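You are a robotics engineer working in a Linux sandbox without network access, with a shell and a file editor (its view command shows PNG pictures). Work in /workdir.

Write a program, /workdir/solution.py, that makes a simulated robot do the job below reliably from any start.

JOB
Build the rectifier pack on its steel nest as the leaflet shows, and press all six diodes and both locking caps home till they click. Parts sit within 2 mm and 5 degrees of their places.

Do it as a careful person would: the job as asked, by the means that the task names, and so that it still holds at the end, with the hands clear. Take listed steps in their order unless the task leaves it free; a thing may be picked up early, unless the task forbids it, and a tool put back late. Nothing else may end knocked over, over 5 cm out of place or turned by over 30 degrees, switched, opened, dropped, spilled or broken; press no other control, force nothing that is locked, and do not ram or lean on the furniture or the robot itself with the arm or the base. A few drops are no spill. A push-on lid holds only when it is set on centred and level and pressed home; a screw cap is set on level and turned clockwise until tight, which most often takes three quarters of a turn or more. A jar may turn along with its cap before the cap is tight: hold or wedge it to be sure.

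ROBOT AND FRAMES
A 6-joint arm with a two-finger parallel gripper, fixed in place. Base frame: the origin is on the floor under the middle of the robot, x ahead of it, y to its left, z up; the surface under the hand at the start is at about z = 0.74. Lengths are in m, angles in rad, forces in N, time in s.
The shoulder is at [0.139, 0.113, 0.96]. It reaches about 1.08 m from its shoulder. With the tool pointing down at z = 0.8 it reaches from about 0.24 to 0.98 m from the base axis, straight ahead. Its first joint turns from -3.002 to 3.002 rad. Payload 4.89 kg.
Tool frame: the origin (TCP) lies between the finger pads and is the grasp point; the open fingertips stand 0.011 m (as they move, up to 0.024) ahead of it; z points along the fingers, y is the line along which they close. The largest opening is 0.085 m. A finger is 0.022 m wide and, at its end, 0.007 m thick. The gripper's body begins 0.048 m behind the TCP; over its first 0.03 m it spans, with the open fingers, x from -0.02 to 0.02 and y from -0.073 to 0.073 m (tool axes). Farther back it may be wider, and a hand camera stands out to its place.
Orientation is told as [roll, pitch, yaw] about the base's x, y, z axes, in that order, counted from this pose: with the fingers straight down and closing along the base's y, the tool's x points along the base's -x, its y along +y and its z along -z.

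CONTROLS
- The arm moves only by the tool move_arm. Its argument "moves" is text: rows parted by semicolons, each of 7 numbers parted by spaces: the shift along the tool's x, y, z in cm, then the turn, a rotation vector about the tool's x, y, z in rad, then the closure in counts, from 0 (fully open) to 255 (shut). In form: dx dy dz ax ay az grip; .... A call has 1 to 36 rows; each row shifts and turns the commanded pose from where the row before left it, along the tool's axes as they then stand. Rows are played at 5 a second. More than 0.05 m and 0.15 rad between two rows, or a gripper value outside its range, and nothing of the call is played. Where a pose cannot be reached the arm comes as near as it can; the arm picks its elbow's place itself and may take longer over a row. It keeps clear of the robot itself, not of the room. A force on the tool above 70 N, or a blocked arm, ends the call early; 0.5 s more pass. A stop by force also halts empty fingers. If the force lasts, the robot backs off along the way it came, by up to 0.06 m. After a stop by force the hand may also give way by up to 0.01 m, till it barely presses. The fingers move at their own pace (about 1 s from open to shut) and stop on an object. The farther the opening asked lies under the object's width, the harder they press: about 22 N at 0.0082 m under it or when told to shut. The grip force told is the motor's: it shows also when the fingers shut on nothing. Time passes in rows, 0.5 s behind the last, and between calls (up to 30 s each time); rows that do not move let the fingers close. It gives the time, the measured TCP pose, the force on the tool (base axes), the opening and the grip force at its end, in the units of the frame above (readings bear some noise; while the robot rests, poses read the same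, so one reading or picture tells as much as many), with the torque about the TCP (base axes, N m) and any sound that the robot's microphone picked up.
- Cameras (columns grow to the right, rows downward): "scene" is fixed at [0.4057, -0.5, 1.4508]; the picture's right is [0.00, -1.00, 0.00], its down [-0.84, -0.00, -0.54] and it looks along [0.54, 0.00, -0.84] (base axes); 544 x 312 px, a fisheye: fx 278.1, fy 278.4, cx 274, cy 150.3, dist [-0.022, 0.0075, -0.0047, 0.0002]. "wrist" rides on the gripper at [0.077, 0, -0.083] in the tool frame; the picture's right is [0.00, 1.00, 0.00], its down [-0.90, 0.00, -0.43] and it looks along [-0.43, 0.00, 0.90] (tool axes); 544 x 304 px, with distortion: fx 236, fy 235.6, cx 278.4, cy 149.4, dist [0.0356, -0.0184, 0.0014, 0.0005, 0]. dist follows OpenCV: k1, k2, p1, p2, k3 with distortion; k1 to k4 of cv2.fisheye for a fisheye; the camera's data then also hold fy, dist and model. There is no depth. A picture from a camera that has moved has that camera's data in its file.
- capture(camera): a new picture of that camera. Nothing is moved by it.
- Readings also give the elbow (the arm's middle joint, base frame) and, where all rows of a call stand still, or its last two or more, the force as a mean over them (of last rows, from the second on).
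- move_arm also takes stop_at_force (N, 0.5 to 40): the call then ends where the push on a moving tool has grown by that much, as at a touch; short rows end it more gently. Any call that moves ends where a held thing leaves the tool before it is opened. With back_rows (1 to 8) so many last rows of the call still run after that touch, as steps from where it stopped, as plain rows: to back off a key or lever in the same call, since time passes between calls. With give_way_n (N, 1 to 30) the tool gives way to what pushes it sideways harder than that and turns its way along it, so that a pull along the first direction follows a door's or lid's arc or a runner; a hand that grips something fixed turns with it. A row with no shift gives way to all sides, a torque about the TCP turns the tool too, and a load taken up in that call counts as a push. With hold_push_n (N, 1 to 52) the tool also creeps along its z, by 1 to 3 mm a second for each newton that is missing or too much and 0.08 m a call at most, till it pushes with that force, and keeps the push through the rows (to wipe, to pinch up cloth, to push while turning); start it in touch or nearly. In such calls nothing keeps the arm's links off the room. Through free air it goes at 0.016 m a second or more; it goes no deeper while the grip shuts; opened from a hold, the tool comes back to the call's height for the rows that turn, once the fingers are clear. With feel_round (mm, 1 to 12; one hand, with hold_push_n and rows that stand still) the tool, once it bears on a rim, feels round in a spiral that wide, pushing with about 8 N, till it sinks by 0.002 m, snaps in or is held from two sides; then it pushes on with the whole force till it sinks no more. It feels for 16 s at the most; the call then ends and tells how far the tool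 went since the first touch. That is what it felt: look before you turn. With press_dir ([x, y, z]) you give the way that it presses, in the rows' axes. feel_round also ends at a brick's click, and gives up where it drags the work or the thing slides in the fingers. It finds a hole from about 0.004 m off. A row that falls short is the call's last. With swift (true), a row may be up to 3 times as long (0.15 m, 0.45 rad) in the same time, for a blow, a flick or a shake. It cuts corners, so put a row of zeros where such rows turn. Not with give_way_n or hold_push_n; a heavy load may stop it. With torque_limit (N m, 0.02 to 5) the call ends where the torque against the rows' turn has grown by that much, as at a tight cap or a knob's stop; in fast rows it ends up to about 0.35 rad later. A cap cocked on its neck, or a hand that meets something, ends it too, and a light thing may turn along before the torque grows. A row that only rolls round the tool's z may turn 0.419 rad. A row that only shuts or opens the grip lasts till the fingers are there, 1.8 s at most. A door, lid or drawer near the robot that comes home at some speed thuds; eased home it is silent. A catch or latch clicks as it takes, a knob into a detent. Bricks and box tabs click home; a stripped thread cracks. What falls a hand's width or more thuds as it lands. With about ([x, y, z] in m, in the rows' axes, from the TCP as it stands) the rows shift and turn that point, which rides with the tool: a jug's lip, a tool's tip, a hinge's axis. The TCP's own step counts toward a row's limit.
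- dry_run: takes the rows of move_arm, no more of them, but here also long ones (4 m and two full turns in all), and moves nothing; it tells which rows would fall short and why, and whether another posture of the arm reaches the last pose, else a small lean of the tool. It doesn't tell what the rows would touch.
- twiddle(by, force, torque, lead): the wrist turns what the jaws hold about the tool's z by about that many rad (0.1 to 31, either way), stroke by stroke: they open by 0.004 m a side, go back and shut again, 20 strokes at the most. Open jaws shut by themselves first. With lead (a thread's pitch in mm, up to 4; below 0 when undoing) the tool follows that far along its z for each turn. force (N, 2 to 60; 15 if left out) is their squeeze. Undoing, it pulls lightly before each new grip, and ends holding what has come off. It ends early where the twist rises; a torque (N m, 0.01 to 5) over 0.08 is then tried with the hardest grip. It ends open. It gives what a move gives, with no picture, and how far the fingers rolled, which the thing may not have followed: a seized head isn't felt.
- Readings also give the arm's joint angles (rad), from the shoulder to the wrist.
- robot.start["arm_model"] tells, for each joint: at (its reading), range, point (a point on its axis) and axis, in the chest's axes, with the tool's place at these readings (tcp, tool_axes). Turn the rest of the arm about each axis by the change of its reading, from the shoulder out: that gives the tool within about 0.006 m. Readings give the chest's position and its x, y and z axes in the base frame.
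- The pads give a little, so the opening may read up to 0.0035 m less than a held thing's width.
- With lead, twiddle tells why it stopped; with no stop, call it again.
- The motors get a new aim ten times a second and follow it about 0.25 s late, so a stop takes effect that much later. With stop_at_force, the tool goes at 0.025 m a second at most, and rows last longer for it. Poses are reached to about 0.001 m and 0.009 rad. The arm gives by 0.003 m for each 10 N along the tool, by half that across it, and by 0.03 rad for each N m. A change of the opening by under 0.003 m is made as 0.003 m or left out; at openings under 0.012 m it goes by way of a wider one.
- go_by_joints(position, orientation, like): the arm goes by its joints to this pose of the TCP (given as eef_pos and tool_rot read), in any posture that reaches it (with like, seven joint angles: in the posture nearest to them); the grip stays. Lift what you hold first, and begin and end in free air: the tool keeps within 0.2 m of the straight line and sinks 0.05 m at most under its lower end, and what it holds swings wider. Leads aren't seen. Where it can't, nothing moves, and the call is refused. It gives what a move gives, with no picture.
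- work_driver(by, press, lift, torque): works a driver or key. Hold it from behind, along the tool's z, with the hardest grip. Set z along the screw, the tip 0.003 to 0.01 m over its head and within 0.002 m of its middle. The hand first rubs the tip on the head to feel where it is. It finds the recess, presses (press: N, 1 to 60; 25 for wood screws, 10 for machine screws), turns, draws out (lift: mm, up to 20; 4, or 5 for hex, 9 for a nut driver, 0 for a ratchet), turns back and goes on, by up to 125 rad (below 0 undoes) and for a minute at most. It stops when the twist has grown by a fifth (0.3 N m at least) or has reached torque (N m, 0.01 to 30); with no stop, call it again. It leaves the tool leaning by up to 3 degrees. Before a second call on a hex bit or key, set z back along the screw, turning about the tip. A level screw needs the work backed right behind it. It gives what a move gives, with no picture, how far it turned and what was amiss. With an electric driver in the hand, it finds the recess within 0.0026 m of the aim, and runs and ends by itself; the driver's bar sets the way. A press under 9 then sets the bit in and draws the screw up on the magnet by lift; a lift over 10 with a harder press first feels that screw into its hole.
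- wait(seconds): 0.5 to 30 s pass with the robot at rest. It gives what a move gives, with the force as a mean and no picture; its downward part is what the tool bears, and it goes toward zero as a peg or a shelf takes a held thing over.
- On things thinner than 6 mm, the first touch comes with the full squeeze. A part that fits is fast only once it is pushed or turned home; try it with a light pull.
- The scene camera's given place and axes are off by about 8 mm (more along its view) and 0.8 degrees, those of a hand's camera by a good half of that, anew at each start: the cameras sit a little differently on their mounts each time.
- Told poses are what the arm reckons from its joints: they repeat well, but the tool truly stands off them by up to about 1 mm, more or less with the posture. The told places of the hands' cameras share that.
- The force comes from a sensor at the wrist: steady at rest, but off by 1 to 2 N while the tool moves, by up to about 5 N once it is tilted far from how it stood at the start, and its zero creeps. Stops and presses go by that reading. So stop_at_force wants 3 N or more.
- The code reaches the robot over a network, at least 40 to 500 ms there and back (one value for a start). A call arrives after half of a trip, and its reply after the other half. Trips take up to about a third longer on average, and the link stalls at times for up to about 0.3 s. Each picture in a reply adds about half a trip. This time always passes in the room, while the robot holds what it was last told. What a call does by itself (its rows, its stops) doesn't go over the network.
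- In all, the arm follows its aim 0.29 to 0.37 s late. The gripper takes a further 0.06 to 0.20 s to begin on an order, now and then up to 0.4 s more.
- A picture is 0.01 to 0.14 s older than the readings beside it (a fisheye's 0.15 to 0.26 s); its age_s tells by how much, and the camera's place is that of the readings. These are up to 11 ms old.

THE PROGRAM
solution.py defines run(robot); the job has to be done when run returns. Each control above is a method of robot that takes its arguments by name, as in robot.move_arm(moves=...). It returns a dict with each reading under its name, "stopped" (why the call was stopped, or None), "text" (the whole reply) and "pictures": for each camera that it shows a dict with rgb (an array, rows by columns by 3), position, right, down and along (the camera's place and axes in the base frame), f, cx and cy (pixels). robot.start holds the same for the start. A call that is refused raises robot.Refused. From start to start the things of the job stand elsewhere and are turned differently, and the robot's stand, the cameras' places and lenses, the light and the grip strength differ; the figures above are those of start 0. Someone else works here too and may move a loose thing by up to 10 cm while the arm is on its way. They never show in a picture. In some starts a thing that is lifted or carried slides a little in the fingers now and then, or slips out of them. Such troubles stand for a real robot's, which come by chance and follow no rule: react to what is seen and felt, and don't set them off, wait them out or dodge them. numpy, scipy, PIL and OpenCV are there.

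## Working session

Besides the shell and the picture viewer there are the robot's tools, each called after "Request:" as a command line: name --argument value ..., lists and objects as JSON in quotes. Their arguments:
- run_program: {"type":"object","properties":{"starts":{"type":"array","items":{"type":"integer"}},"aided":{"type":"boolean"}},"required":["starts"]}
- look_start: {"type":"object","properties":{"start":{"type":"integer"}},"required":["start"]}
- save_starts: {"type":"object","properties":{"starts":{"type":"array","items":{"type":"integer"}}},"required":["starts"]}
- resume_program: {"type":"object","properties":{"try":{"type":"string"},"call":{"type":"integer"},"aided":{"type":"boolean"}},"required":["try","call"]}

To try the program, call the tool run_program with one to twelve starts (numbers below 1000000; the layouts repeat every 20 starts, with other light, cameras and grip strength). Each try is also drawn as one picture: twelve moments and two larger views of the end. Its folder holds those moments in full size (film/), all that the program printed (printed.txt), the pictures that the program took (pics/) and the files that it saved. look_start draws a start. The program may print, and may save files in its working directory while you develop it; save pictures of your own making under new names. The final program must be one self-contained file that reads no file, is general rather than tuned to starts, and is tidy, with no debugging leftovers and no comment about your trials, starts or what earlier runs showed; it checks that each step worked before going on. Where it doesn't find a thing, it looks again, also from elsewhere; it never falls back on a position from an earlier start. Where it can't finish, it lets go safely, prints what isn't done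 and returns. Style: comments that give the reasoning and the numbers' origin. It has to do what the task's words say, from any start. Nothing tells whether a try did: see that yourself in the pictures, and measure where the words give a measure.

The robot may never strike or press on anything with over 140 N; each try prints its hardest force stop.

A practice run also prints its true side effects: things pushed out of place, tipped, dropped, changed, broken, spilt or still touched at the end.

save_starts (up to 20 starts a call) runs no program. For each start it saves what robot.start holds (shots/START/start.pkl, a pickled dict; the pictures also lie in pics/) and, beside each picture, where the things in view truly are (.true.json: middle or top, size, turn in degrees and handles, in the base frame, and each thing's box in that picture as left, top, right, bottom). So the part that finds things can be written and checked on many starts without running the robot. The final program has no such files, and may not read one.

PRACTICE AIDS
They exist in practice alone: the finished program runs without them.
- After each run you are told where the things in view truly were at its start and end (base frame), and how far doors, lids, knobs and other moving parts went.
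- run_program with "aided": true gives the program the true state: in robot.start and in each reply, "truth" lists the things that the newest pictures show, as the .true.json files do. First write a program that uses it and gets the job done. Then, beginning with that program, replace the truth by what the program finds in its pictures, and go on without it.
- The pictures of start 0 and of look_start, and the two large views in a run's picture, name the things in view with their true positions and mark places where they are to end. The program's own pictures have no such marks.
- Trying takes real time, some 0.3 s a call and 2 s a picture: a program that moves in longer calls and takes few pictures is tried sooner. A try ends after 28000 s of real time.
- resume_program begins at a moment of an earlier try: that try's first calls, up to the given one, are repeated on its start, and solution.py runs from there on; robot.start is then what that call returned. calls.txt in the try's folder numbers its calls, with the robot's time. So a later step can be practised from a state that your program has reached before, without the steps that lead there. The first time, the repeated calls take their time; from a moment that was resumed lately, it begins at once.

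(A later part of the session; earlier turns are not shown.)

```bash
cd /workdir; cat src/40_vision.py
```

```text
# ---------------------------------------------------------------- pictures

# Log ratios green/red and green/blue of the bench's mat under white light.
MAT_TINT = np.array([0.235, 0.145])
CAMERA_AXES = np.array([[0, -0.9026, -0.4305], [1, 0, 0], [0, -0.4305, 0.9026]])  # as told
MOUNT = pose(CAMERA_MOUNT, CAMERA_AXES)


def tint_of(rgb):
    log = np.log(rgb + 4)
    return log[..., 1:2] - log[..., ::2]


def pad_strips(gap):
    """The pads' bare metal sides, which face the camera, in the tool frame (measured in pictures)."""
    pads, half, tip, face = Shape("pads"), gap / 2 / MM, tip_ahead(gap) / MM, np.array([1.0, 0, 0])
    for side in (-1, 1):
        inner, outer = side * (half + 1.54), side * (half + 6.74)
        for y in (inner, outer):
            pads.line([11.2, y, tip - 5], [11.2, y, tip - 35], face, face, 14)
        for z in (tip - 3.22, tip - 37.26):
            pads.line([11.2, inner + side, z], [11.2, outer - side, z], face, face, 5)
    return pads


class Camera:
    """The wrist camera: its colour balance and how it truly sits on its mount."""

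    def __init__(self, arm):
        self.arm = arm
        self.correction = np.eye(4)
        self.gains = np.ones(3, np.float32)
        self.finger_pictures = []

    def take(self):
        data = self.arm.robot.capture(camera="wrist")["pictures"]["wrist"]
        self.arm.note_bias(data)
        return Picture(self, data, self.arm.gap)

    def learn(self, picture):
        """Improves balance and mount from a picture with the fingers wide open; returns it redone.

        The mat's own colour is known, so its tint gives the colour cast. The camera sits
        some 5 mm off its told place; the pads show where, to 0.3 mm near the fingertips.
        """
        tint = tint_of(picture.soft)[picture.mat & picture.open]
        if len(tint) > 2000:
            red, blue = np.exp(np.median(tint, 0) - MAT_TINT)
            self.gains = self.gains * np.array([red, 1, blue], np.float32)
        own = copy.copy(picture)
        own.told, own.open = MOUNT, np.ones_like(picture.open)
        self.finger_pictures.append(own)
        pads, pictures = pad_strips(picture.gap), self.finger_pictures
        across = lattice(*[np.arange(-12, 12.1, 0.5) * MM] * 2) @ CAMERA_AXES[:, :2].T
        guesses, self.correction = [MOUNT @ inv(MOUNT @ self.correction)], np.eye(4)
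        guesses += [best_shift(pads, pose(CAMERA_AXES[:, 2] * depth), own, across)
                    for depth in np.arange(-18, 18.1, 2) * MM]
        guesses = [fit(pads, T, [own], [3 * MM] * 3 + [0.006] * 3, (3, 2)) for T in guesses]
        best = max(guesses, key=lambda T: sum(p.agreement(pads, T) for p in pictures))
        best = fit(pads, pose(best[:3, 3]), pictures, [3 * MM] * 3 + [0.006] * 3, (3, 2, 1.5))
        self.correction = inv(MOUNT) @ inv(best) @ MOUNT
        return Picture(self, picture.data, picture.gap)


class Picture:
    def __init__(self, camera, data, gap):
        self.camera, self.data, self.gap = camera, data, gap
        axes = Rotation.from_matrix(np.c_[data["right"], data["down"], data["along"]]).as_matrix()
        self.told = pose(data["position"], axes)
        self.tool = self.told @ inv(MOUNT)
        rgb = data["rgb"].astype(np.float32) * camera.gains
        self.sharp = cv2.GaussianBlur(rgb, (0, 0), 0.6)
        self.soft = cv2.GaussianBlur(rgb, (0, 0), 1.0)
        tint = tint_of(self.soft)
        # Greenness is 0.19 on the mat in any light, 0.1 or less on floor, walls and parts.
        self.mat = tint.mean(2) - 0.5 * np.maximum(abs(tint[..., 0] - tint[..., 1] - 0.09) - 0.2, 0) > 0.125
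        self.open = self.beside_fingers()

    def colours(self):
        """How like each of the parts' colours each pixel is, 0 to 1 (tints measured in pictures)."""
        tint, value = tint_of(self.soft), self.soft.max(2)
        mat = (self.mat & self.open).astype(np.float32)
        usual = np.median(value[mat > 0]) if mat.any() else value.mean()
        level = value * (cv2.blur(mat, (61, 61)) + 0.02) / (cv2.blur(value * mat, (61, 61)) + 0.02 * usual)

        def near(middle, spread):
            return np.exp(-0.25 * ((((tint - middle) / spread) ** 2).sum(2)) ** 2)

        def ramp(image, zero, one):
            return np.clip((image - zero) / (one - zero), 0, 1)

        glare = ramp(self.data["rgb"].min(2).astype(np.float32), 215, 235)
        return {"copper": near([-0.42, 0.48], [0.17, 0.19]),
                "red": ramp(tint[..., 0] + 0.7 * tint[..., 1], -0.3, -0.7),
                "blue": near([0.58, -0.55], [0.25, 0.25]),
                "black": ramp(level, 0.85, 0.5) * near([-0.03, 0.05], [0.15, 0.17]),
                "cream": np.maximum(ramp(level, 1.15, 1.5) * near([0.01, 0.13], [0.07, 0.045]), glare),
                "metal": near([0.02, 0.035], [0.09, 0.065])}

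    def likeness(self, shape, poses):
        """0 to 1 for each pose: how much of the shape's surface there has its colour in the picture."""
        total = area = 1e-9
        for colour, skin in shape.skin.items():
            axes = poses[:, :3, :3].transpose(0, 2, 1)
            points, normals = skin[:, :3] @ axes + poses[:, None, :3, 3], skin[:, 3:] @ axes
            pixels = self.project(points)
            weight = np.sqrt(np.maximum((unit(self.eye[:3, 3] - points) * normals).sum(2), 0))
            like = np.where(self.shows(pixels), self.sample(self.colours[colour], pixels), 0.4)
            total, area = total + (weight * like).sum(1), area + weight.sum(1)
        return total / area

    @property
    def eye(self):
        return self.told @ self.camera.correction

    def project(self, points):
        local = apply(inv(self.eye), points)
        x, y = np.moveaxis(np.clip(local[..., :2] / np.maximum(local[..., 2:], 1e-3), -1.5, 1.5), -1, 0)
        k1, k2, p1, p2, k3 = self.data["dist"]
        r = x * x + y * y
        gain = 1 + r * (k1 + r * (k2 + r * k3))
        u = x * gain + 2 * p1 * x * y + p2 * (r + 2 * x * x)
        v = y * gain + p1 * (r + 2 * y * y) + 2 * p2 * x * y
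        return np.stack([u * self.data["f"] + self.data["cx"], v * self.data["fy"] + self.data["cy"]], -1)

    def rays(self, pixels):
        """The pixels' lines of sight in the camera's frame."""
        d = self.data
        matrix = np.array([[d["f"], 0, d["cx"]], [0, d["fy"], d["cy"]], [0, 0, 1.0]])
        ideal = cv2.undistortPoints(np.array(pixels, float).reshape(-1, 1, 2), matrix, np.array(d["dist"], float))
        return np.c_[ideal[:, 0], np.ones(len(ideal))]

    def ground(self, rays, z):
        """Where the lines of sight meet the height z."""
        rays = rays @ self.eye[:3, :3].T
        return self.eye[:3, 3] + rays * (z - self.eye[2, 3]) / np.minimum(rays[:, 2:], -1e-3)

    def beside_fingers(self):
        """Pixels that the gripper leaves free: pad, finger and linkage as three blocks a side."""
        free = np.ones(self.mat.shape, np.uint8)
        half, tip = self.gap / 2 / MM, tip_ahead(self.gap) / MM
        pad = [half, half + 7]
        blocks = (np.vstack([lattice([-11, 11], pad, [tip - 2, tip - 45]), lattice([-9, 9], pad, [tip])]),
                  lattice([-8, 8], [half, half + 15], [tip - 15, tip - 60]),
                  np.vstack([lattice([-15, 15], [half - 2, half + 29], [tip - 46]),
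                             lattice([-16, 16], [0, 68], [-66])]))
        for block in blocks:
            for side in (-1, 1):
                pixels = self.project(apply(self.tool, block * [MM, side * MM, MM]))
                cv2.fillConvexPoly(free, cv2.convexHull(np.round(pixels).astype(np.int32)), 0)
        return cv2.erode(free, disc(1), borderValue=0).astype(bool)

    def sample(self, image, pixels):
        if pixels.size == 0:
            return np.zeros(pixels.shape[:-1])
        rows = pixels.astype(np.float32).reshape(-1, *pixels.shape[-2:])
        return cv2.remap(image.astype(np.float32, copy=False), rows, None, cv2.INTER_LINEAR).reshape(pixels.shape[:-1])

    def shows(self, pixels):
        return self.sample(self.open, pixels) > 0.99

    def edge_points(self, shape, T, others=()):
        """The shape's visible edge points with their pixels and the normals there."""
        eye = self.eye[:3, 3]
        points, along = shape.seen_from(apply(inv(T), eye))
        points, along = apply(T, points), along @ T[:3, :3].T
        pixels = self.project(points)
        keep = self.shows(pixels)
        for other, place in others:
            keep &= ~other.hides(apply(inv(place), points), apply(inv(place), eye), 0.7 * MM)
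        points, along, pixels = points[keep], along[keep], pixels[keep]
        tangent = unit(self.project(points + along * 0.1 * MM) - pixels)
        return points, pixels, np.c_[-tangent[:, 1], tangent[:, 0]]

    def contrast(self, pixels, normals, reach):
        """Colour gradient along each normal, every quarter pixel out to reach."""
        steps = np.arange(-reach - 0.5, reach + 0.51, 0.25)
        profile = 0
        for aside in (-0.8, 0, 0.8):
            line = (pixels + aside * normals[:, ::-1] * [-1, 1])[:, None] + steps[:, None] * normals[:, None]
            line = line.astype(np.float32)
            profile = profile + cv2.remap(self.sharp, line[..., 0], line[..., 1], cv2.INTER_CUBIC) / 3
        return steps[2:-2], np.linalg.norm(profile[:, 4:] - profile[:, :-4], axis=2)

    def pull(self, points, normals):
        """How far each edge moves across itself, in pixels, per m that its point moves."""
        local = apply(inv(self.eye), points)
        across = np.c_[normals, -(normals * local[:, :2]).sum(1) / local[:, 2]]
        return (across * self.data["f"] / local[:, 2:]) @ self.eye[:3, :3].T

    def match(self, shape, T, reach, others=()):
        """Finds the nearest strong edge for each edge point: points, pulls, misses (px), weights."""
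        points, pixels, normals = self.edge_points(shape, T, others)
        if len(points) < 5:
            return np.zeros((1, 3)), np.zeros((1, 3)), np.full(1, 9.0), np.zeros(1)
        steps, slope = self.contrast(pixels, normals, reach)
        peak = (slope[:, 1:-1] >= slope[:, 2:]) & (slope[:, 1:-1] > slope[:, :-2])
        score = peak * slope[:, 1:-1] * np.exp(-0.5 * (steps[1:-1] / (0.6 * reach)) ** 2)
        row, best = np.arange(len(points)), score.argmax(1) + 1
        a, b, c = slope[row, best - 1], slope[row, best], slope[row, best + 1]
        found = score.max(1) > 0
        miss = np.where(found, steps[best] + 0.125 * (a - c) / np.minimum(a - 2 * b + c, -1e-6), reach)
        weight = found * np.clip((b - 2) / 14, 0, 1) / (1 + (miss / (0.25 * reach)) ** 2)
        return points, self.pull(points, normals), miss, weight

    def agreement(self, shape, T, others=()):
        """0 to 1: how much of the shape's edges the picture shows, right where they should be."""
        return float(self.match(shape, T, 2.0, others)[3].mean())


EDGE_NOISE = 0.5  # px; wider than the scatter of one point, since neighbours err alike


def fit(shape, T, pictures, spread, reaches=(4, 2.5, 1.5), others=(), axes=np.eye(3)):
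    """Refines a pose on the edges in the pictures.

    spread tells how far T may be off, as three shifts and three turns in the given axes.
    """
    basis = np.kron(np.eye(2), axes) * np.array(spread, float)
    prior, amount = T, np.zeros(6)
    for reach in np.repeat(reaches, 2):
        normal, right = np.eye(6), -amount
        for picture in pictures:
            points, pull, miss, weight = picture.match(shape, T, reach, others)
            J = np.c_[pull, np.cross(points - T[:3, 3], pull)] @ basis / EDGE_NOISE
            normal = normal + J.T @ (J * weight[:, None])
            right = right + J.T @ (weight * miss / EDGE_NOISE)
        amount = amount + np.linalg.solve(normal, right)
        T = nudged(prior, basis @ amount)
    return T


def best_shift(shape, T, picture, shifts, others=()):
    """Of T moved by each of the shifts (rows of 3 or 6), the one with most edge under its lines."""
    points, pixels, normals = picture.edge_points(shape, T, others)
    if len(points) < 5:
        return T
    shifts = np.pad(shifts, ((0, 0), (0, 6 - shifts.shape[1])))
    pull = picture.pull(points, normals)
    moves = np.c_[pull, np.cross(points - T[:3, 3], pull)] @ shifts.T
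    steps, slope = picture.contrast(pixels, normals, np.ceil(min(abs(moves).max() + 1, 40)))
    slope = slope / (slope + 15)  # so that a few glints do not outvote the rest
    index = np.clip(np.round((moves - steps[0]) * 4).astype(int), 0, len(steps) - 1)
    return nudged(T, shifts[np.take_along_axis(slope, index, 1).sum(0).argmax()])


def most_like(shape, T, picture, steps):
    """Of T nudged by each of the steps, the pose that fits the picture's colours best, and its likeness."""
    poses = np.tile(T, (len(steps), 1, 1))
    poses[:, :3, 3] += steps[:, :3]
    poses[:, :3, :3] = rot(steps[:, 3:]) @ T[:3, :3]
    likeness = picture.likeness(shape, poses)
    return poses[likeness.argmax()], float(likeness.max())


class PlanView:
    """A grid of square cells on a level plane, along the axes of a frame."""

    def __init__(self, frame, xs, ys, cell):
        self.frame, self.cell, self.corner = frame, cell, np.array([xs[0], ys[0]])
        self.x, self.y = np.arange(*xs, cell), np.arange(*ys, cell)
        self.shape = (len(self.x), len(self.y))
        self.points = apply(frame, lattice(self.x, self.y, [0])).reshape(*self.shape, 3)

    def index(self, points):
        cells = np.round((apply(inv(self.frame), points)[..., :2] - self.corner) / self.cell).astype(int)
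        return tuple(np.moveaxis(np.clip(cells, 0, np.array(self.shape) - 1), -1, 0))

    def draw(self, picture, image):
        """The image as it lies on the plane, and which cells it covers."""
        pixels = picture.project(self.points)
        steep = unit(picture.eye[:3, 3] - self.points)[..., 2] > 0.45
        return picture.sample(image, pixels), picture.shows(pixels) & steep


def search_outline(plan, votes, shape, yaws):
    """Slides and turns a shape's outline over a plan of votes (+1 like the thing, -1 like the mat).

    Returns the best score (1 is perfect) and its pose on the plan.
    """
    radius = int((abs(shape.edges[:, :2]).max() * 1.2 + 20 * MM) / plan.cell)
    cells = np.arange(-radius, radius + 1) * plan.cell
    points = lattice(cells, cells, [0]).reshape(len(cells), len(cells), 3)
    body, near, far = (shape.height(points, grow * MM) > 0 for grow in (0, 4, 12))
    margin = far & ~near
    outline = (body / body.sum() - margin / margin.sum()).astype(np.float32) / 2
    best = (-1.0, None)
    for yaw in yaws:
        mask = cv2.warpAffine(outline, cv2.getRotationMatrix2D((radius, radius), yaw / DEG, 1), outline.shape)
        score = cv2.filter2D(votes.astype(np.float32), -1, mask, borderType=cv2.BORDER_CONSTANT)
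        cell = np.unravel_index(score.argmax(), score.shape)
        if score[cell] > best[0]:
            best = (float(score[cell]), pose(plan.points[cell], plan.frame[:3, :3] @ rot(UP * yaw)))
    return best
```

```bash
cd /workdir; cat src/50_bench.py src/60_find.py
```

```text
# ---------------------------------------------------------------- the bench

TRAVEL = 62 * MM  # fingertips over the bench: clears the posts (44 mm) with a diode hanging below
CLUTTER = 19 * MM  # height given to all that is not mat and not known; the cartons are about as tall
BOARD_LEAN, BOARD_TOP = 22 * DEG, 0.27  # the leaflets' stands, measured in pictures


def hand_balls(gap):
    """Balls (x, y, z, radius in the tool frame) that hold fingers, knuckles, body and camera."""
    half, tip = gap / 2 / MM, tip_ahead(gap) / MM
    pairs = [(0, half + 3, tip - 8, 13), (0, half + 8, tip - 30, 15), (0, half + 16, tip - 55, 18), (0, 46, -66, 24)]
    return np.array(pairs + [(x, -y, z, r) for x, y, z, r in pairs]
                    + [(0, 0, -90, 43), (0, 0, -140, 45), (0, 0, -190, 50), (80, 0, -92, 36)]) * MM


def hand_points(gap):
    """Points on the pads, the fingers' thick part, the knuckles and the body, in the tool frame."""
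    half, tip = gap / 2 / MM, tip_ahead(gap) / MM
    side = np.vstack([lattice(np.linspace(-11, 11, 7), [half, half + 3.5, half + 7], [tip]),
                      lattice([-11, 11], [half, half + 7], tip - np.arange(6, 40, 6)),
                      lattice([-8, 0, 8], [half + 15], [tip - 19, tip - 32]),
                      lattice([-16, 0, 16], [half, half + 15, half + 29], [tip - 46]),
                      lattice([-20, 20], [0, 20, 40, 62], [-48, -63, -78]),
                      lattice([-42, 42], [0, 20], [-78, -100, -125])])
    return np.vstack([side, side * [1, -1, 1]]) * MM


class Relief:
    """Heights over a plan; tells how much room points have sideways."""

    def __init__(self, plan, heights):
        self.plan, self.heights, self.levels, self.distances = plan, heights, np.unique(heights), {}

    def room(self, points):
        """The least room along the last axis but one of the points."""
        cells = self.plan.index(points)
        level = np.searchsorted(self.levels, points[..., 2] - 0.2 * MM).clip(1)
        room = np.full(level.shape, 1.0)
        for k in np.unique(level[level < len(self.levels)]):
            if k not in self.distances:
                lower = (self.heights < self.levels[k]).astype(np.uint8)
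                self.distances[k] = cv2.distanceTransform(lower, cv2.DIST_L2, 5) * self.plan.cell
            room = np.where(level == k, self.distances[k][cells], room)
        return room.min(-1)


class Bench:
    """What stands still: the nest with what is built on it, the leaflets and the walls."""

    def __init__(self, arm, camera):
        self.arm, self.camera = arm, camera
        self.nest = None
        self.built = [(NEST, np.eye(4))]  # shapes with their poses in the nest's frame
        self.sides = None  # the mat's ends along the nest's y; walls may stand there
        self.boards = []  # leaflets: frame at the foot's middle with x pointing back, and half width
        self.plan = self.mat = None  # the map: where bare mat was last seen

    @property
    def z(self):
        return BENCH_Z if self.nest is None else self.nest[2, 3]

    @property
    def yaw(self):
        return heading(self.nest[:3, 0])

    @property
    def solids(self):
        return [(shape, self.nest @ T) for shape, T in self.built]

    def top(self, points, grow=0.0):
        """The height of the bench, or of what is built on it, over these points."""
        top = np.full(points.shape[:-1], self.z)
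        for shape, T in self.solids:
            top = np.maximum(top, T[2, 3] + shape.height(apply(inv(T), points), grow))
        return top

    def clear(self, T, gap):
        """Whether the arm reaches the pose, and hand and links keep off bench, walls and leaflets."""
        links = self.arm.links(T)
        if links is None or self.sides is None:
            return links is not None
        elbow, end, bend, wrist = links
        balls = hand_balls(gap)
        centres = np.vstack([apply(T, balls[:, :3]), elbow, (elbow + end) / 2, end, bend, wrist])
        radii = np.r_[balls[:, 3], 0.08, 0.05, 0.075, 0.07, 0.07]  # the joints' housings
        y = apply(inv(self.nest), centres)[:, 1]
        clear = (y - radii > self.sides[0] + 20 * MM) & (y + radii < self.sides[1] - 20 * MM)
        clear[-5:] &= centres[-5:, 2] - radii[-5:] > self.z + 30 * MM
        for frame, half in self.boards:
            x, y, z = apply(inv(frame), centres).T
            before = z * np.sin(BOARD_LEAN) - x * np.cos(BOARD_LEAN)
            outside = np.maximum([before, abs(y) - half, z - BOARD_TOP], 0)
            clear &= np.linalg.norm(outside, axis=0) > radii + 5 * MM
        return bool(clear.all())

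    def view(self, target, distance, yaw, pitch):
        """A clear pose that has the target in the picture's middle, as like the one asked as can be."""
        for less, turn in sorted(lattice(np.arange(0, 50, 5), [0, 20, -20, 45, -45]), key=lambda c: c[0] + abs(c[1])):
            axes = hand_axes(yaw + turn * DEG, pitch - less * DEG)
            T = pose(target - axes @ (CAMERA_AXES[:, 2] * distance + CAMERA_MOUNT), axes)
            if self.clear(T, self.arm.gap):
                return T
        raise Trouble("no clear place to look from")

    def aloft(self, T):
        return raised(T, max(0.0, self.z + TRAVEL - apply(T, UP * tip_ahead(self.arm.gap))[2]))

    def travel(self, goal):
        """Up, across and down; where the hand would swing into a leaflet, it turns before the nest."""
        arm = self.arm
        start, end = self.aloft(arm.aim), self.aloft(goal)
        ways = [[end]]
        if self.nest is not None:
            for x in (-0.06, -0.14):
                hub = np.r_[apply(self.nest, [x, 0, 0])[:2], max(start[2, 3], end[2, 3])]
                first, second = pose(hub, start[:3, :3]), pose(hub, end[:3, :3])
                ways += [[first, end], [second, end], [first, second, end]]
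        for way in ways:
            legs = zip([start] + way, way)
            if all(self.clear(T, arm.gap) for a, b in legs for T in arm.between(a, b, 0.02, 0.1)):
                return arm.move(start, *way, goal)
        raise Trouble("no clear way for the arm")

    def look(self, T=None):
        """Takes a picture with an empty hand, from T if given, and brings the map up to date."""
        if T is not None:
            self.travel(T)
        picture = self.camera.take()
        self.note(picture)
        return picture

    def note(self, picture):
        mat, seen = self.plan.draw(picture, picture.mat)
        self.mat[seen] = mat[seen] > 0.5

    def hidden(self, picture, points, things, grow):
        """Which of the points (in rows of any shape) the things hide in a picture."""
        hidden = np.zeros(points.shape[:-1], bool)
        for shape, T in things:
            near = np.linalg.norm(points - T[:3, 3], axis=-1) < 2 * abs(shape.edges[:, :3]).max() + 15 * MM
            hidden[near] |= shape.hides(apply(inv(T), points[near]), apply(inv(T), picture.eye[:3, 3]), grow)
        return hidden

    def relief(self, picture=None, wanted=()):
        """Heights of all that is in the fingers' way, bar the wanted things as the picture shows them."""
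        points, free = self.plan.points, self.mat.copy()
        if picture:
            eye = picture.eye[:3, 3]
            below = eye + (points - eye) * (self.z - eye[2]) / (points[..., 2:] - eye[2])
            free |= self.hidden(picture, below, [self.solids[0], *wanted], 2 * MM)
        free = cv2.morphologyEx(free.astype(np.uint8), cv2.MORPH_CLOSE, disc(1)) > 0
        heights = np.where(free, self.z, self.z + CLUTTER)
        near = np.linalg.norm(points - self.nest[:3, 3], axis=2) < 0.125
        top = self.top(points[near])
        heights[near] = np.where(top > self.z, top, heights[near])
        return Relief(self.plan, heights)

    # -- the first look round

    def find_nest(self):
        """The nest is the dark oblong on the mat; looks until it has seen that from right above."""
        arm, camera = self.arm, self.camera
        plan = PlanView(flat(UP * (BENCH_Z + NEST_TOP / 2)), (-1.2, 1.2), (-1.2, 1.2), 5 * MM)
        mat, votes, pictures = np.zeros(plan.shape, np.uint8), np.zeros(plan.shape), []
        picture = Picture(camera, arm.robot.start["pictures"]["wrist"], arm.gap)
        arm.move(pose([*arm.aim[:2, 3], BENCH_Z + 0.38], arm.aim[:3, :3]))  # above the leaflets
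        above = None
        for aside in (0, 0.15, -0.1, 0.3, 0, -0.2, 0.45, 0):
            picture = camera.learn(picture)
            pictures.append(picture)
            green, seen = plan.draw(picture, picture.mat)
            mat |= cv2.morphologyEx((seen & (green > 0.5)).astype(np.uint8), cv2.MORPH_OPEN, disc(3))
            grey = plan.draw(picture, picture.colours["metal"])[0]
            votes[seen] = (grey - green)[seen]
            middle, score = arm.aim[:3, 3], 0
            if mat.any():
                middle = plan.points[mat > 0].mean(0)
                hull = cv2.fillConvexPoly(np.zeros_like(mat), cv2.convexHull(cv2.findNonZero(mat)), 1)
                score, T = search_outline(plan, votes * hull, NEST, np.arange(0, 180, 5) * DEG)
            if score > 0.7:
                centre, yaw = apply(T, NEST.boxes[0, :3] * [1, 1, 0]), heading(T[:3, 0])
                yaw += np.pi * (polar(1, yaw) @ centre < 0)  # it faces the robot, as the leaflet does
                nest = flat([*centre[:2], BENCH_Z], yaw) @ pose(-NEST.boxes[0, :3] * [1, 1, 0])
                if above is not None and apart(above, centre) < 0.05:
                    return nest, pictures
                above = centre
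                arm.move(self.view(apply(nest, [0.04, 0, 0]), 0.46, yaw, 15 * DEG))
            else:
                yaw = heading(middle) + aside
                arm.move(self.view(polar(np.clip(np.hypot(*middle[:2]), 0.6, 0.8), yaw, BENCH_Z), 0.5, yaw, 0))
            picture = camera.take()
        raise Trouble("the steel nest is not to be seen")

    def map_room(self, pictures):
        """Walls are taken to stand at the mat's ends; a leaflet's foot is a long line with white behind it."""
        plan = PlanView(self.nest, (-0.1, 0.45), (-0.8, 0.9), 3 * MM)
        mat, white = np.zeros((2, *plan.shape), np.uint8)
        for picture in pictures:
            green, seen = plan.draw(picture, picture.mat)
            mat |= cv2.morphologyEx((seen & (green > 0.5)).astype(np.uint8), cv2.MORPH_OPEN, disc(2))
            white |= seen & (plan.draw(picture, np.maximum(picture.colours["metal"], picture.colours["cream"]))[0] > 0.5)
        covered = plan.y[mat.sum(0) > 10]
        self.sides, self.boards = (covered.min(), covered.max()), []
        foot = (mat & (1 - np.roll(mat, -1, 0)) & np.roll(white, -3, 0) & (1 - np.roll(mat, -12, 0))) > 0
        points = apply(inv(self.nest), plan.points[foot])
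        points = points[points[:, 0] > 0.09]  # behind the nest
        for _ in range(3):
            slopes, places = np.arange(-25, 25.1, 0.5) * DEG, np.arange(-0.3, 0.8, 2 * MM)
            counts = [np.histogram(points @ polar(1, a), places)[0] for a in slopes]
            i, j = np.unravel_index(cv2.blur(np.array(counts, float), (3, 1)).argmax(), np.shape(counts))
            frame = flat(polar(places[j] + MM, slopes[i]), slopes[i])
            x, y, _ = apply(inv(frame), points).T
            line = y[abs(x) < 4 * MM]
            if len(line) * plan.cell < 0.06:
                break
            # The fingers hide stretches of a foot, so it counts as going on until mat shows behind it.
            along = np.arange(-1.2, 1.2, plan.cell)
            ends = along[mat[plan.index(apply(self.nest @ frame, lattice([12 * MM], along, [0])))] > 0]
            ends = np.r_[along[0], ends, along[-1]]
            k = np.histogram(line, ends)[0].argmax()
            middle, half = (ends[k] + ends[k + 1]) / 2, (ends[k + 1] - ends[k]) / 2
            self.boards.append((self.nest @ frame @ pose([0, middle, 0]), half))
            points = points[(x < -8 * MM) | (abs(y - middle) > half + 0.15 * (x > 8 * MM))]

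    def on_board(self, picture, point):
        """Whether a leaflet stands between the camera and this point."""
        for frame, half in self.boards:
            eye, far = apply(inv(frame), [picture.eye[:3, 3], point])
            front = np.array([-np.cos(BOARD_LEAN), 0, np.sin(BOARD_LEAN)])
            if far @ front < 0 < eye @ front:
                crossing = eye + (far - eye) * (eye @ front) / ((eye - far) @ front)
                if abs(crossing[1]) < half + 10 * MM:
                    return True
        return False

    def survey(self):
        """Finds the nest, the room round it and, by a touch, its height. Returns the wide pictures."""
        arm = self.arm
        self.nest, pictures = self.find_nest()
        self.plan = PlanView(raised(self.nest, 6 * MM), (-0.3, 0.3), (-0.55, 0.5), MM)
        self.mat = np.zeros(self.plan.shape, bool)
        for y, distance in ((0.22, 0.34), (-0.12, 0.34)):
            arm.move(self.view(apply(self.nest, [0.06, y, 0]), distance, self.yaw, 15 * DEG))
            pictures.append(self.camera.learn(self.camera.take()))
        self.map_room(pictures[-3:])
        close = []
        for distance, pitch in ((0.22, 20), (0.17, 0)):
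            self.travel(self.view(apply(self.nest, [0.02, 0, NEST_TOP]), distance, self.yaw, pitch * DEG))
            close.append(self.camera.learn(self.camera.take()))
        self.nest = fit(NEST, self.nest, close, [0.01, 0.01, 0.002, 0, 0, 0.05], (12, 6, 3, 2))
        arm.open_to(10 * MM)
        self.travel(tips_at(apply(self.nest, [0, 0, NEST_TOP + 6 * MM]), hand_axes(self.yaw), arm.gap))
        if arm.feel(-UP * 12 * MM, 4) and abs(arm.tips[2] - NEST_TOP - self.z) < 2.5 * MM:
            self.nest[2, 3] = arm.tips[2] - NEST_TOP
        self.nest = fit(NEST, self.nest, close, [0.002, 0.002, 0, 0, 0, 0.01], (2, 1.5))
        for picture in pictures[-3:] + close:
            self.note(picture)
        return pictures[-3:] + close


# ---------------------------------------------------------------- finding loose parts

def radius_of(shape):
    return shape.drums[:, 4].max()


def length_of(shape):
    return shape.drums[shape.drums[:, 4] > MM, 3].max()


def is_upright(T):
    return T[2, 2] > 0.9


def middle_of(shape, T):
    return T[:3, 3] if shape.ring else apply(T, UP * length_of(shape) / 2)


def find_plate(bench, picture, shape):
    """The plate's pose on the bench as the picture shows it, with a score, in a list of one or none."""
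    top = raised(bench.nest, shape.ring[3])
    plan = PlanView(top, (-0.3, 0.3), (bench.sides[0], 0.5), 2.5 * MM)
    votes, seen = plan.draw(picture, picture.colours[shape.colour] - picture.mat)
    votes = votes * seen
    votes[bench.hidden(picture, plan.points, bench.solids, MM)] = -0.3
    score, T = search_outline(plan, votes, shape, np.arange(0, 360, 5) * DEG)
    if score < 0.5:
        return []
    T = raised(T, -shape.ring[3])
    T = fit(shape, T, [picture], [4 * MM, 4 * MM, 0, 0, 0, 5 * DEG], (6, 3, 2, 1.5), bench.solids)
    return [(score, T)] if picture.agreement(shape, T, bench.solids) > 0.3 else []


def blobs(bench, picture, shape):
    """Places where the picture shows a patch of about the size and colour of a diode or cap."""
    colours = picture.colours
    mask = (colours["cream"] if shape is CAP else colours["copper"] + colours["red"]) > 0.5
    count, _, stats, middles = cv2.connectedComponentsWithStats((mask & picture.open).astype(np.uint8))
    for area, middle in zip(stats[1:, cv2.CC_STAT_AREA], middles[1:]):
        if area < 8:
            continue
        ray = picture.rays([middle])
        for lift in np.arange(0, 32, 2) * MM:  # on the mat, or on what is built
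            point = picture.ground(ray, bench.z + lift + 6 * MM)[0]
            if bench.top(point[None])[0] < bench.z + lift + MM:
                break
        depth, slant = apply(inv(picture.eye), point)[2], np.linalg.norm(ray)
        size = area * (depth / picture.data["f"] / MM) ** 2 / slant
        x, y, _ = apply(inv(bench.nest), point)
        steep = unit(picture.eye[:3, 3] - point)[2] > 0.5
        on_bench = abs(x) < 0.3 and bench.sides[0] < y < 0.5 and not bench.on_board(picture, point)
        if steep and on_bench and (70 if shape is CAP else 22) < size < 400:
            yield np.r_[point[:2], bench.top(point[None])[0]]


def round_pose(picture, shape, place):
    """Likeness and pose of a diode or cap at about this place, standing or lying."""
    lying = pose(place + UP * radius_of(shape), rot([0, np.pi / 2, 0]))
    wide, fine = np.arange(-6, 6.1, 1.5) * MM, np.arange(-1.2, 1.3, 0.4) * MM
    guesses = [most_like(shape, flat(place), picture, lattice(wide, wide, [0], [0], [0], [0]))]
    for yaw in np.arange(0, 360, 20) * DEG:
        T = nudged(lying, np.r_[-polar(5 * MM, yaw), UP * yaw])
        guesses.append(most_like(shape, T, picture, lattice(wide, wide, [0], [0], [0], [0])))
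    guesses = guesses[:1] + sorted(guesses[1:], key=lambda guess: -guess[1])[:3]
    found = []
    for T, _ in guesses:
        turn = 0 if is_upright(T) else 4 * DEG
        T, _ = most_like(shape, T, picture, lattice(fine, fine, [0], [0], [0], np.unique(np.arange(-3, 4) * turn)))
        T = fit(shape, T, [picture], [MM, MM, 0, 0, 0, 2 * turn], (2.5, 1.5))
        score = picture.likeness(shape, T[None])[0] + 0.3 * picture.agreement(shape, T)
        found.append((score + 0.12 * (shape is CAP and is_upright(T)), T))
    return max(found, key=lambda guess: guess[0])


def find_round(bench, picture, shape):
    """Scores and poses of the loose diodes of one colour, or caps, that the picture shows."""
    found = []
    for place in blobs(bench, picture, shape):
        if any(apart(place, middle_of(other, T)) < 9 * MM for other, T in bench.solids if other.skin):
            continue
        # A loose part has mat or steel round it; print on a leaflet or carton has not.
        ring = place + polar(15 * MM, spaced(0, 2 * np.pi, 24), 6 * MM)
        pixels = picture.project(ring)
        backed = (picture.sample(picture.mat, pixels) > 0.5) | bench.hidden(picture, ring, bench.solids[:1], 0)
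        if (backed | ~picture.shows(pixels)).mean() < 0.4 and place[2] < bench.z + MM:
            continue
        score, T = round_pose(picture, shape, place)
        rival = {BLACK: RED, RED: BLACK}.get(shape)
        if score > 0.55 and not (rival and round_pose(picture, rival, place)[0] > score):
            found.append((score, T))
    return found


def find(bench, picture, shape):
    return (find_plate if shape.ring else find_round)(bench, picture, shape)
```

```bash
cd /workdir; cat src/70_job.py; cat dev/log.py show.py tl.py build.sh
```

```text
# ---------------------------------------------------------------- handling

TIPS_UP = 1.3 * MM  # fingertips over the underside of a plate or a lying part
GRIP_HEIGHT = {BLACK: 9.5 * MM, RED: 9.5 * MM, CAP: 6.5 * MM}  # fingertips over an upright part's underside
TILT = 62 * DEG
POCKET_DEPTH = 4 * MM


class Grip:
    """A way to hold a part: the tool's pose, the part's pose in the tool and its width between the pads."""

    def __init__(self, shape, T, tips, yaw, width, cost=0.0):
        self.shape, self.width, self.cost = shape, width, cost
        self.tool = tips_at(tips, hand_axes(yaw), width)
        self.held = inv(self.tool) @ T
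        self.opening = width + 10 * MM

    def tool_for(self, T):
        """The tool's pose that has the held part at T."""
        return T @ inv(self.held)


def grips_for(shape, T):
    if shape.ring:  # across the ring; the flat inner pad meets the hollow side with both its edges
        inner, outer, half, _ = shape.ring
        near, last = np.sqrt(inner ** 2 - PAD_HALF ** 2), half - np.arcsin((PAD_HALF + 3 * MM) / inner)
        tabs = shape.boxes[np.hypot(*shape.boxes[:, :2].T) > outer, 3]
        return [Grip(shape, T, apply(T, polar((near + outer) / 2, angle, TIPS_UP)),
                     heading(T[:3, 0]) + angle + side * np.pi / 2, outer - near, abs(angle))
                for angle in np.arange(-80, 80.1, 2.5) * DEG for side in (-1, 1)
                if abs(angle) < last and (abs(tabs - angle) * outer > PAD_HALF + 4 * MM).all()]
    width = 2 * radius_of(shape)
    if abs(T[2, 2]) > 0.9:
        foot = np.r_[T[:2, 3], min(T[2, 3], apply(T, UP * length_of(shape))[2])]
        width = width if shape is CAP else 11 * MM
        return [Grip(shape, T, foot + UP * GRIP_HEIGHT[shape], yaw, width) for yaw in np.arange(0, 360, 15) * DEG]
    # Lying: the camera on the side of the top, and the underside 2 mm past the pads' edge, lets it be stood up.
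    yaw, low = heading(-T[:3, 2]), UP * (TIPS_UP - radius_of(shape))
    return [Grip(shape, T, apply(T, UP * (PAD_HALF + 2 * MM)) + low, yaw, width)] + [
        Grip(shape, T, apply(T, UP * along) + low, yaw + turn, width, 20.0)
        for along in np.array([-3, 1, 5, 9]) * MM for turn in (0, np.pi)]


class Job:
    def __init__(self, robot):
        self.arm = Arm(robot)
        self.camera = Camera(self.arm)
        self.bench = Bench(self.arm, self.camera)
        self.sightings = {}

    # -- finding

    def remember(self, picture, shapes):
        for shape in shapes:
            known = self.sightings.setdefault(shape, [])
            for _, T in sorted(find(self.bench, picture, shape), key=lambda found: -found[0]):
                if all(apart(middle_of(shape, T), middle_of(shape, other)) > 20 * MM for other in known):
                    known.append(T)

    def seek(self, shape):
        """Where such a part was last seen; if nowhere, the bench is searched."""
        bench = self.bench
        for x, y, distance in ((0, 0, 0.3), (-0.1, -0.2, 0.3), (-0.1, 0.2, 0.3), (0.13, -0.22, 0.3), (0.13, 0.15, 0.3),
                               (0.13, -0.04, 0.25), (-0.17, 0, 0.25), (0, -0.33, 0.25), (0, 0.35, 0.3)):
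            if self.sightings.get(shape):
                break
            self.arm.open_to(5 * MM)
            view = bench.view(apply(bench.nest, [x, y, 0]), distance, bench.yaw, 15 * DEG)
            self.remember(bench.look(view), [shape])
        if not self.sightings.get(shape):
            raise Trouble(f"no loose {shape.name} is to be seen")
        return self.sightings[shape].pop(0)

    def choose_grip(self, shape, T, picture, seat):
        """The grip with most room for the fingers, where the part lies and, for a plate, where it goes."""
        bench = self.bench
        relief, best = bench.relief(picture, [(shape, T)]), (-np.inf, None)
        now = lean_and_yaw(self.arm.aim[:3, :3])[1]
        for grip in grips_for(shape, T):
            if not (bench.clear(grip.tool, grip.opening) and bench.clear(bench.aloft(grip.tool), grip.opening)):
                continue
            gaps = grip.width + np.array([11, 8, 5]) * MM
            rooms = [min(relief.room(apply(grip.tool, hand_points(gap))), (gap - grip.width) / 2) for gap in gaps]
            grip.opening, room = gaps[np.argmax(rooms)], min(max(rooms), 4 * MM)
            if shape.ring:
                there = grip.tool_for(seat)
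                if not bench.clear(there, grip.opening):
                    continue
                room = min(room, 2 * relief.room(apply(there, hand_points(grip.width + 5 * MM))))
            yaw = heading(-grip.tool[:3, 0])
            score = room / MM - 20 * (room < MM) - grip.cost - 0.5 * abs(wrap(yaw - now)) - 0.2 * abs(wrap(yaw - bench.yaw))
            best = max(best, (score, grip), key=lambda choice: choice[0])
        return best[1]

    def approach(self, shape, T, seat):
        """Goes above the part and looks, until the hand is right over the grip that the last look suggests."""
        arm, bench, picture = self.arm, self.bench, None
        for _ in range(6):
            grip = self.choose_grip(shape, T, picture or self.imagined(shape, T), seat)
            if grip is None and picture:
                raise Trouble(f"the hand has no room at the {shape.name}")
            if grip is None:
                hover = bench.view(middle_of(shape, T), 0.2, bench.yaw, 0)
            else:
                hover, step = bench.aloft(grip.tool), offset(bench.aloft(grip.tool), arm.aim)
                if picture and np.hypot(*step[:2]) < 12 * MM and np.linalg.norm(step[3:]) < 25 * DEG:
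                    return grip
                bench.travel(hover)
                arm.open_to(grip.opening)
            picture = bench.look(None if grip else hover)
            found = [found for _, found in find(bench, picture, shape)]
            if not found:
                raise Trouble(f"the {shape.name} is not where it was")
            T = min(found, key=lambda found: apart(found[:3, 3], T[:3, 3]))
        raise Trouble(f"the {shape.name} doesn't stay in its place")

    def imagined(self, shape, T):
        return None

    def pick(self, shape, T, seat):
        arm, bench = self.arm, self.bench
        grip = self.approach(shape, T, seat)
        T = grip.tool @ grip.held
        arm.open_to(grip.opening)
        arm.move(raised(grip.tool, 30 * MM))
        if arm.feel(-UP * 30 * MM, 5, 2.5 * MM) and arm.pose[2, 3] - grip.tool[2, 3] > 1.5 * MM:
            raise Trouble(f"a finger came down on something beside the {shape.name}")
        arm.open_to(0)
        if not -4 * MM < arm.gap - grip.width < 2.5 * MM:
            raise Trouble(f"the fingers missed the {shape.name}")
        grip.held = inv(arm.pose) @ T
        if not shape.ring:
            grip.held[1, 3] = 0  # the pads centre it
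        arm.move(bench.aloft(arm.aim), step=0.02)
        return grip

    def inspect(self, grip, picture):
        """Measures the held part's pose in the tool."""
        shape, axes = grip.shape, picture.tool[:3, :3]
        T = picture.tool @ grip.held
        if shape.ring:
            slides = lattice(np.arange(-4, 4.1) * MM, np.arange(-2, 2.1) * MM, [0], [0], [0], np.arange(-4, 4.1) * DEG)
            T = best_shift(shape, T, picture, slides @ np.kron(np.eye(2), axes).T)
            T = fit(shape, T, [picture], [2 * MM, MM, MM, DEG, DEG, 2 * DEG], axes=axes)
        else:
            T = fit(shape, T, [picture], [MM, 0.3 * MM, 0.2 * MM, DEG, 2 * DEG, 0], (3, 2, 1.5), axes=axes)
        grip.held = inv(picture.tool) @ T
        return T

    def free_spot(self, grip):
        """The tool's pose for standing the held part up on bare mat near the nest."""
        bench = self.bench
        relief, points = bench.relief(), hand_points(grip.width + 16 * MM)
        spots = apply(bench.nest, lattice(np.arange(-0.17, 0.12, 0.01), np.arange(-0.3, 0.25, 0.01), [0]))
        around = relief.room(spots[:, None] + UP * MM)
        spots, around = spots[around > 15 * MM], around[around > 15 * MM]
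        choices = []
        for turn in (90, 75, 60):
            swing = self.arm.swing(tips_at(apply(bench.nest, [-0.1, 0.25, 0]), FINGERS_DOWN, 0))
            axes = hand_axes(swing + turn * DEG, TILT)
            part = pose((0, 0, 0), axes) @ grip.held
            rim = (radius_of(grip.shape) - MM) * np.hypot(*part[:2, 2])
            tool = pose(UP * rim - part[:3, 3], axes)
            room = np.minimum(relief.room(spots[:, None] + apply(tool, points)) * 2, around)
            score = np.minimum(room, 45 * MM) - 0.1 * np.linalg.norm(spots - apply(bench.nest, [-0.1, 0, 0]), axis=1)
            choices += [(s - (90 - turn) * 0.1 * MM, shifted(tool, spot)) for s, spot, r in zip(score, spots, room) if r > 8 * MM]
        for _, T in sorted(choices, key=lambda choice: -choice[0]):
            if bench.clear(T, grip.opening) and bench.clear(bench.aloft(T), grip.opening):
                return T
        raise Trouble("no room to stand a part up")

    def set_down(self, grip, tool):
        """Lowers the held part onto the bench and lets go."""
        arm = self.arm
        self.bench.travel(raised(tool, 6 * MM))
        arm.feel(-UP * 6.5 * MM, 3, 0.7 * MM)
        T = arm.pose @ grip.held
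        arm.open_to(grip.width + 14 * MM)
        arm.move(raised(arm.aim, 30 * MM), step=0.015)
        return T

    def fetch(self, shape, seat):
        """Ends with such a part in the hand, the right way up."""
        T = self.seek(shape)
        for _ in range(6):
            grip = self.pick(shape, T, seat)
            T = grip.tool @ grip.held
            if shape.ring or is_upright(T):
                return grip
            self.inspect(grip, self.camera.take())
            tool = self.free_spot(grip)
            if grip.cost > 0:
                place = (tool @ grip.held)[:3, 3]
                T = pose(np.r_[place[:2], self.bench.z + radius_of(shape)], rot(UP * (self.bench.yaw + 1.25 * np.pi - heading(T[:3, 2]))) @ T[:3, :3])
                T = self.set_down(grip, grip.tool_for(T))
            else:
                T = flat([*self.set_down(grip, tool)[:2, 3], self.bench.z])
        raise Trouble(f"the {shape.name} won't stand up")

    # -- building

    def refit(self, index, pictures, others=(), spread=MM):
        """Measures a built part anew."""
        shape, T = self.bench.solids[index]
        rest = [solid for k, solid in enumerate(self.bench.solids) if k > index] + list(others)
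        return fit(shape, T, pictures, [spread, spread, 0, 0, 0, spread / 0.1], (3, 2, 1.5), rest)

    def put(self, grip, base, place, entry):
        """Lowers the held part onto its place on the built part number base; entry is where they first meet."""
        arm, bench, shape = self.arm, self.bench, grip.shape
        under = bench.solids[base][1]

        def goal():
            seat = under @ place
            if shape.ring:
                return grip.tool_for(seat)
            tool = pose((0, 0, 0), hand_axes(bench.yaw))
            return shifted(tool, seat[:3, 3] - (tool @ grip.held)[:3, 3])

        bench.travel(raised(goal(), entry + (4 if shape.ring else 12) * MM))
        picture = self.camera.take()
        T = self.inspect(grip, picture)
        under = self.refit(base, [picture], [(shape, T)], 0.5 * MM)
        arm.move(raised(goal(), entry + 2 * MM))
        self.camera.take()
        arm.feel(-UP * (entry + 3 * MM), 8)
        self.camera.take()
        left = arm.pose[2, 3] - goal()[2, 3]
        print("left", left / MM, offset(arm.pose, goal()) * 1000)
        arm.open_to(grip.width + 6 * MM)
        arm.move(bench.aloft(arm.aim), step=0.015)
        bench.built.append((shape, inv(bench.nest) @ under @ place))

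    def look_at_pack(self):
        bench = self.bench
        self.arm.open_to(5 * MM)
        return bench.look(bench.view(apply(bench.nest, [0.035, 0, 0.025]), 0.16, bench.yaw, 10 * DEG))

    def press(self, index):
        arm, bench = self.arm, self.bench
        shape, T = bench.solids[index]
        arm.open_to(0 if shape is CAP else 4.5 * MM)
        tool = tips_at(apply(T, UP * length_of(shape)), hand_axes(bench.yaw), arm.gap)
        bench.travel(raised(tool, 12 * MM))
        arm.feel(-UP * 14 * MM, 4)
        arm.sounds = ""
        for _ in range(12):
            print("press", (arm.pose[2, 3] - tool[2, 3]) / MM, arm.force)
            if "click" in arm.sounds:
                break
            arm.feel(-UP * 2 * MM, 40)
        print(arm.reading["text"])
        arm.move(raised(tool, 20 * MM))

    def add(self, shape, base, place, entry):
        grip = self.fetch(shape, self.bench.solids[base][1] @ place)
        self.put(grip, base, place, entry)
        picture = self.look_at_pack()
        last = len(self.bench.built) - 1
        if shape.ring:
            self.bench.built[last] = (shape, inv(self.bench.nest) @ self.refit(last, [picture]))
        else:
            self.press(last)
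            self.look_at_pack()
        return last

    def build(self):
        for picture in self.bench.survey()[:3]:
            self.remember(picture, [LARGE, FRAME, SMALL, BLACK, RED, CAP])
        large = self.add(LARGE, 0, pose(UP * NEST_TOP), 12 * MM)
        for angle in POCKET_ANGLES:
            self.add(BLACK, large, pose(polar(52 * MM, angle, 6 * MM - POCKET_DEPTH)), POCKET_DEPTH)
        self.add(FRAME, large, pose(UP * 6 * MM), 22 * MM)
        small = self.add(SMALL, large, pose(UP * 14 * MM), 14 * MM)
        for angle in POCKET_ANGLES:
            self.add(RED, small, pose(polar(29 * MM, angle, 6 * MM - POCKET_DEPTH)), POCKET_DEPTH)
        for post in POSTS:
            self.add(CAP, large, pose(post * MM + UP * 20 * MM), 8 * MM)


def run(robot):
    Job(robot).build()


# ---- development logging
import pickle, traceback, time
np.set_printoptions(suppress=True, precision=2, linewidth=200)
LOG = dict(pics=[], marks=[], calls=0, out=[])
_print = print
def print(*a):
    LOG['out'].append(' '.join(str(x) for x in a))
def _who():
    return '/'.join(f.name for f in traceback.extract_stack()[:-2] if f.name not in ('run','_run','wrapped','<module>','build','add','look'))[-60:]
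_take = Camera.take
def take(self):
    p = _take(self); p.index = len(LOG['pics']); LOG['pics'].append((_who(), p.data, p.gap))
    LOG['cam'] = (self.correction, self.gains); LOG['calls'] += 1
    print(f"[{LOG['calls']}] pic {p.index} {_who()[-40:]}")
    return p
Camera.take = take
def _wrap(cls, name, show):
    f = getattr(cls, name) if cls else globals()[name]
    def wrapped(*a, **k):
        r = f(*a, **k); show(r, *a, **k); return r
    if cls: setattr(cls, name, wrapped)
    else: globals()[name] = wrapped
def _mark(p, shape, T):
    if hasattr(p, 'index'): LOG['marks'].append((p.index, shape.name, T))
def _rel(T):
    L = inv(LOG['job'].bench.nest) @ T
    return f"{np.round(L[:3,3]/MM,1)} yaw {heading(L[:3,0])/DEG:.1f} z {np.round(L[:3,2],2)}"
def _find(r, bench, p, shape):
    for s, T in r: _mark(p, shape, T); print(f"   found {shape.name} {s:.2f} {_rel(T)}")
_wrap(None, 'find', _find)
class Spy:
    def __init__(self, robot): self.r = robot; self.start = robot.start; self.Refused = robot.Refused
    def capture(self, **k): return self.r.capture(**k)
    def __getattr__(self, n):
        def call(**k):
            r = getattr(self.r, n)(**k); LOG['calls'] += 1
            job = LOG['job']; b = job.bench
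            extra = {x: k[x] for x in k if x != 'moves'}
            t = str(r['text']); snd = [l for l in t.replace('. ', '\n').split('\n') if 'sound' in l.lower() or 'hear' in l.lower() or 'click' in l.lower() or 'thud' in l.lower()]
            where = ''
            if b.nest is not None and 'eef_pos' in r:
                job.arm.reading = r; where = np.round(apply(inv(b.nest), job.arm.tips) / MM, 1)
            print(f"[{LOG['calls']}] {n[:4]} {_who()[-36:]} {extra or ''} tips {where} gap {r.get('finger_gap',0)/MM:.1f} F {np.round(r.get('wrist_force',0),1)} {(r['stopped'] or '')[:150]} {snd or ''}")
            return r
        return call
_init = Job.__init__
def init(self, robot):
    LOG['job'] = self; _init(self, robot)
Job.__init__ = init
_inspect = Job.inspect
def inspect(self, grip, p):
    before = grip.held; r = _inspect(self, grip, p); T = p.tool @ grip.held; _mark(p, grip.shape, T)
    d = offset(grip.held, before)
    print(f"   held {grip.shape.name} moved {np.round(d[:3]/MM,2)} {np.round(d[3:]/DEG,1)} agree {p.agreement(grip.shape,T):.2f} like {p.likeness(grip.shape,T[None])[0] if grip.shape.skin else 0:.2f}")
    return r
Job.inspect = inspect
def _refit(T, self, index, pictures, *a, **k):
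    shape, before = self.bench.solids[index]
    for p in pictures: _mark(p, shape, T)
    print(f"   refit {shape.name} {_rel(T)} agree {pictures[0].agreement(shape,T):.2f}")
_wrap(Job, 'refit', _refit)
def _grip(g, self, shape, *a):
    print('   grip', None if g is None else f"{_rel(g.tool)} open {g.opening/MM:.1f} cost {g.cost:.2f}")
_wrap(Job, 'choose_grip', _grip)
_run = run
def run(robot):
    t0 = time.time()
    try: _run(Spy(robot))
    except Exception: _print(traceback.format_exc()[-700:])
    finally:
        b = LOG.pop('job').bench
        LOG['bench'] = (b.nest, [(s.name, T) for s, T in b.built], b.sides, b.boards)
        open('log.txt', 'w').write('\n'.join(LOG['out'])); pickle.dump(LOG, open('log.pkl', 'wb'))
        _print('real s', round(time.time() - t0), 'cpu', round(time.process_time()), 'pics', len(LOG['pics']))
from tl import *
# show.py run idx,idx cols scale [halfw halfh]
L,b,P=runlog(sys.argv[1]); ims=[]
idx=[]
for part in sys.argv[2].split(','):
    a=part.split('-'); idx+=list(range(int(a[0]),min(int(a[-1])+1,len(L['pics']))))
cols=int(sys.argv[3]); sc=float(sys.argv[4])
for i in idx:
    p=P(i); crop=None
    if len(sys.argv)>5:
        u,v=p.project(apply(p.tool,UP*0.024)); w,h=int(sys.argv[5]),int(sys.argv[6]); v-=int(sys.argv[7]) if len(sys.argv)>7 else 10; crop=(u-w,v-h,u+w,v+h)
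    im=overlay(p,[(SH[n],T) for k,n,T in L['marks'] if k==i],sc,crop,0.8).copy()
    cv2.putText(im,f"{i} {L['pics'][i][0][-22:]}",(3,14),0,0.5,(255,255,255),1); ims.append(im)
recm.grid(ims,cols,'v/a.png')
from core import *
import pickle,recm,sys,time,glob
np.set_printoptions(suppress=True,precision=2,linewidth=200)
def load(run,verbose=False):
    rec=pickle.load(open(f'{run}/rec.pkl','rb')); cam=Camera(None)
    for t,d,g in rec:
        if g>0.08:
            cam.learn(Picture(cam,d,g))
            if verbose: print('   ',offset(cam.correction,np.eye(4))*1000)
    return cam,[(t,Picture(cam,d,g)) for t,d,g in rec]
def overlay(p,items,sc=2,crop=None,gamma=1.0,others=()):
    im=cv2.resize(np.clip(255*(p.data['rgb']/255.)**gamma,0,255).astype(np.uint8),None,fx=sc,fy=sc,interpolation=cv2.INTER_CUBIC)
    for k,(sh,T) in enumerate(items):
        _,px,_=p.edge_points(sh,T,[o for o in list(items)+list(others) if o[1] is not T])
        for u,v in (px+0.5)*sc-0.5: cv2.circle(im,(int(round(u)),int(round(v))),0 if sc<5 else 1,[(255,255,0),(0,255,255),(255,0,255)][k%3],-1)
    if crop is not None:
        x0,y0,x1,y1=[int(c*sc) for c in crop]; im=im[max(y0,0):y1,max(x0,0):x1]
    return im
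def around(p,pt,r):
    u,v=p.project(pt); return (u-r,v-r,u+r,v+r)
import json
def truth(start):
    out=[]
    for c in ('wrist','scene'):
        for t in json.load(open(f'shots/{start}/pics/000_{c}.true.json'))['things']:
            if not any(t['name']==o['name'] and t['centre']==o['centre'] for o in out): out.append(t)
    return out
def surveys():
    for run,cam,rec in pickle.load(open('survey.pkl','rb')):
        yield run,int(run.split('start')[1]),cam,[(t,Picture(cam,d,g)) for t,d,g in rec]
def bench_of(cam,ps):
    b=Bench(None,cam); p=[p for t,p in ps if t=='over'][0]
    plan=PlanView(flat(UP*(BENCH_Z+NEST_TOP/2)),(-1.2,1.2),(-1.2,1.2),5*MM)
    g,seen=plan.draw(p,p.mat); votes=(plan.draw(p,p.colours['metal'])[0]-g)*seen
    score,T=search_outline(plan,votes,NEST,np.arange(0,180,5)*DEG)
    centre,yaw=apply(T,NEST.boxes[0,:3]*[1,1,0]),heading(T[:3,0]); yaw+=np.pi*(polar(1,yaw)@centre<0)
    N=flat([*centre[:2],BENCH_Z],yaw)@pose(-NEST.boxes[0,:3]*[1,1,0])
    b.nest=fit(NEST,N,[p for t,p in ps if t=='cal'],[0.01,0.01,0.002,0,0,0.05],(12,6,3,2))
    b.map_room([p for t,p in ps if t in('over','scan')]); b.score=score
    return b
SH={s.name:s for s in (NEST,LARGE,FRAME,SMALL,BLACK,RED,CAP)}
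def runlog(run):
    L=pickle.load(open(f'runs/{run}/log.pkl','rb')); cam=Camera(None); cam.correction,cam.gains=L['cam']
    b=Bench(None,cam); b.nest,built,b.sides,b.boards=L['bench']; b.built=[(SH[n],T) for n,T in built]
    return L,b,lambda i: Picture(cam,*L['pics'][i][1:])
#!/bin/bash
cd /workdir; cat src/*.py > core.py; cat core.py "$@" > solution.py; python3 -m py_compile solution.py
```

```bash
cd /workdir; python3 show.py 010_start8 11-23 3 1.0; tail -5 runs/010_start8/printed.txt
```

```text
  File "solution.py", line 1259, in approach
    raise Trouble(f"the {shape.name} is not where it was")
<run_path>.Trouble: the black diode is not where it was

real s 144 cpu 20 pics 24
```

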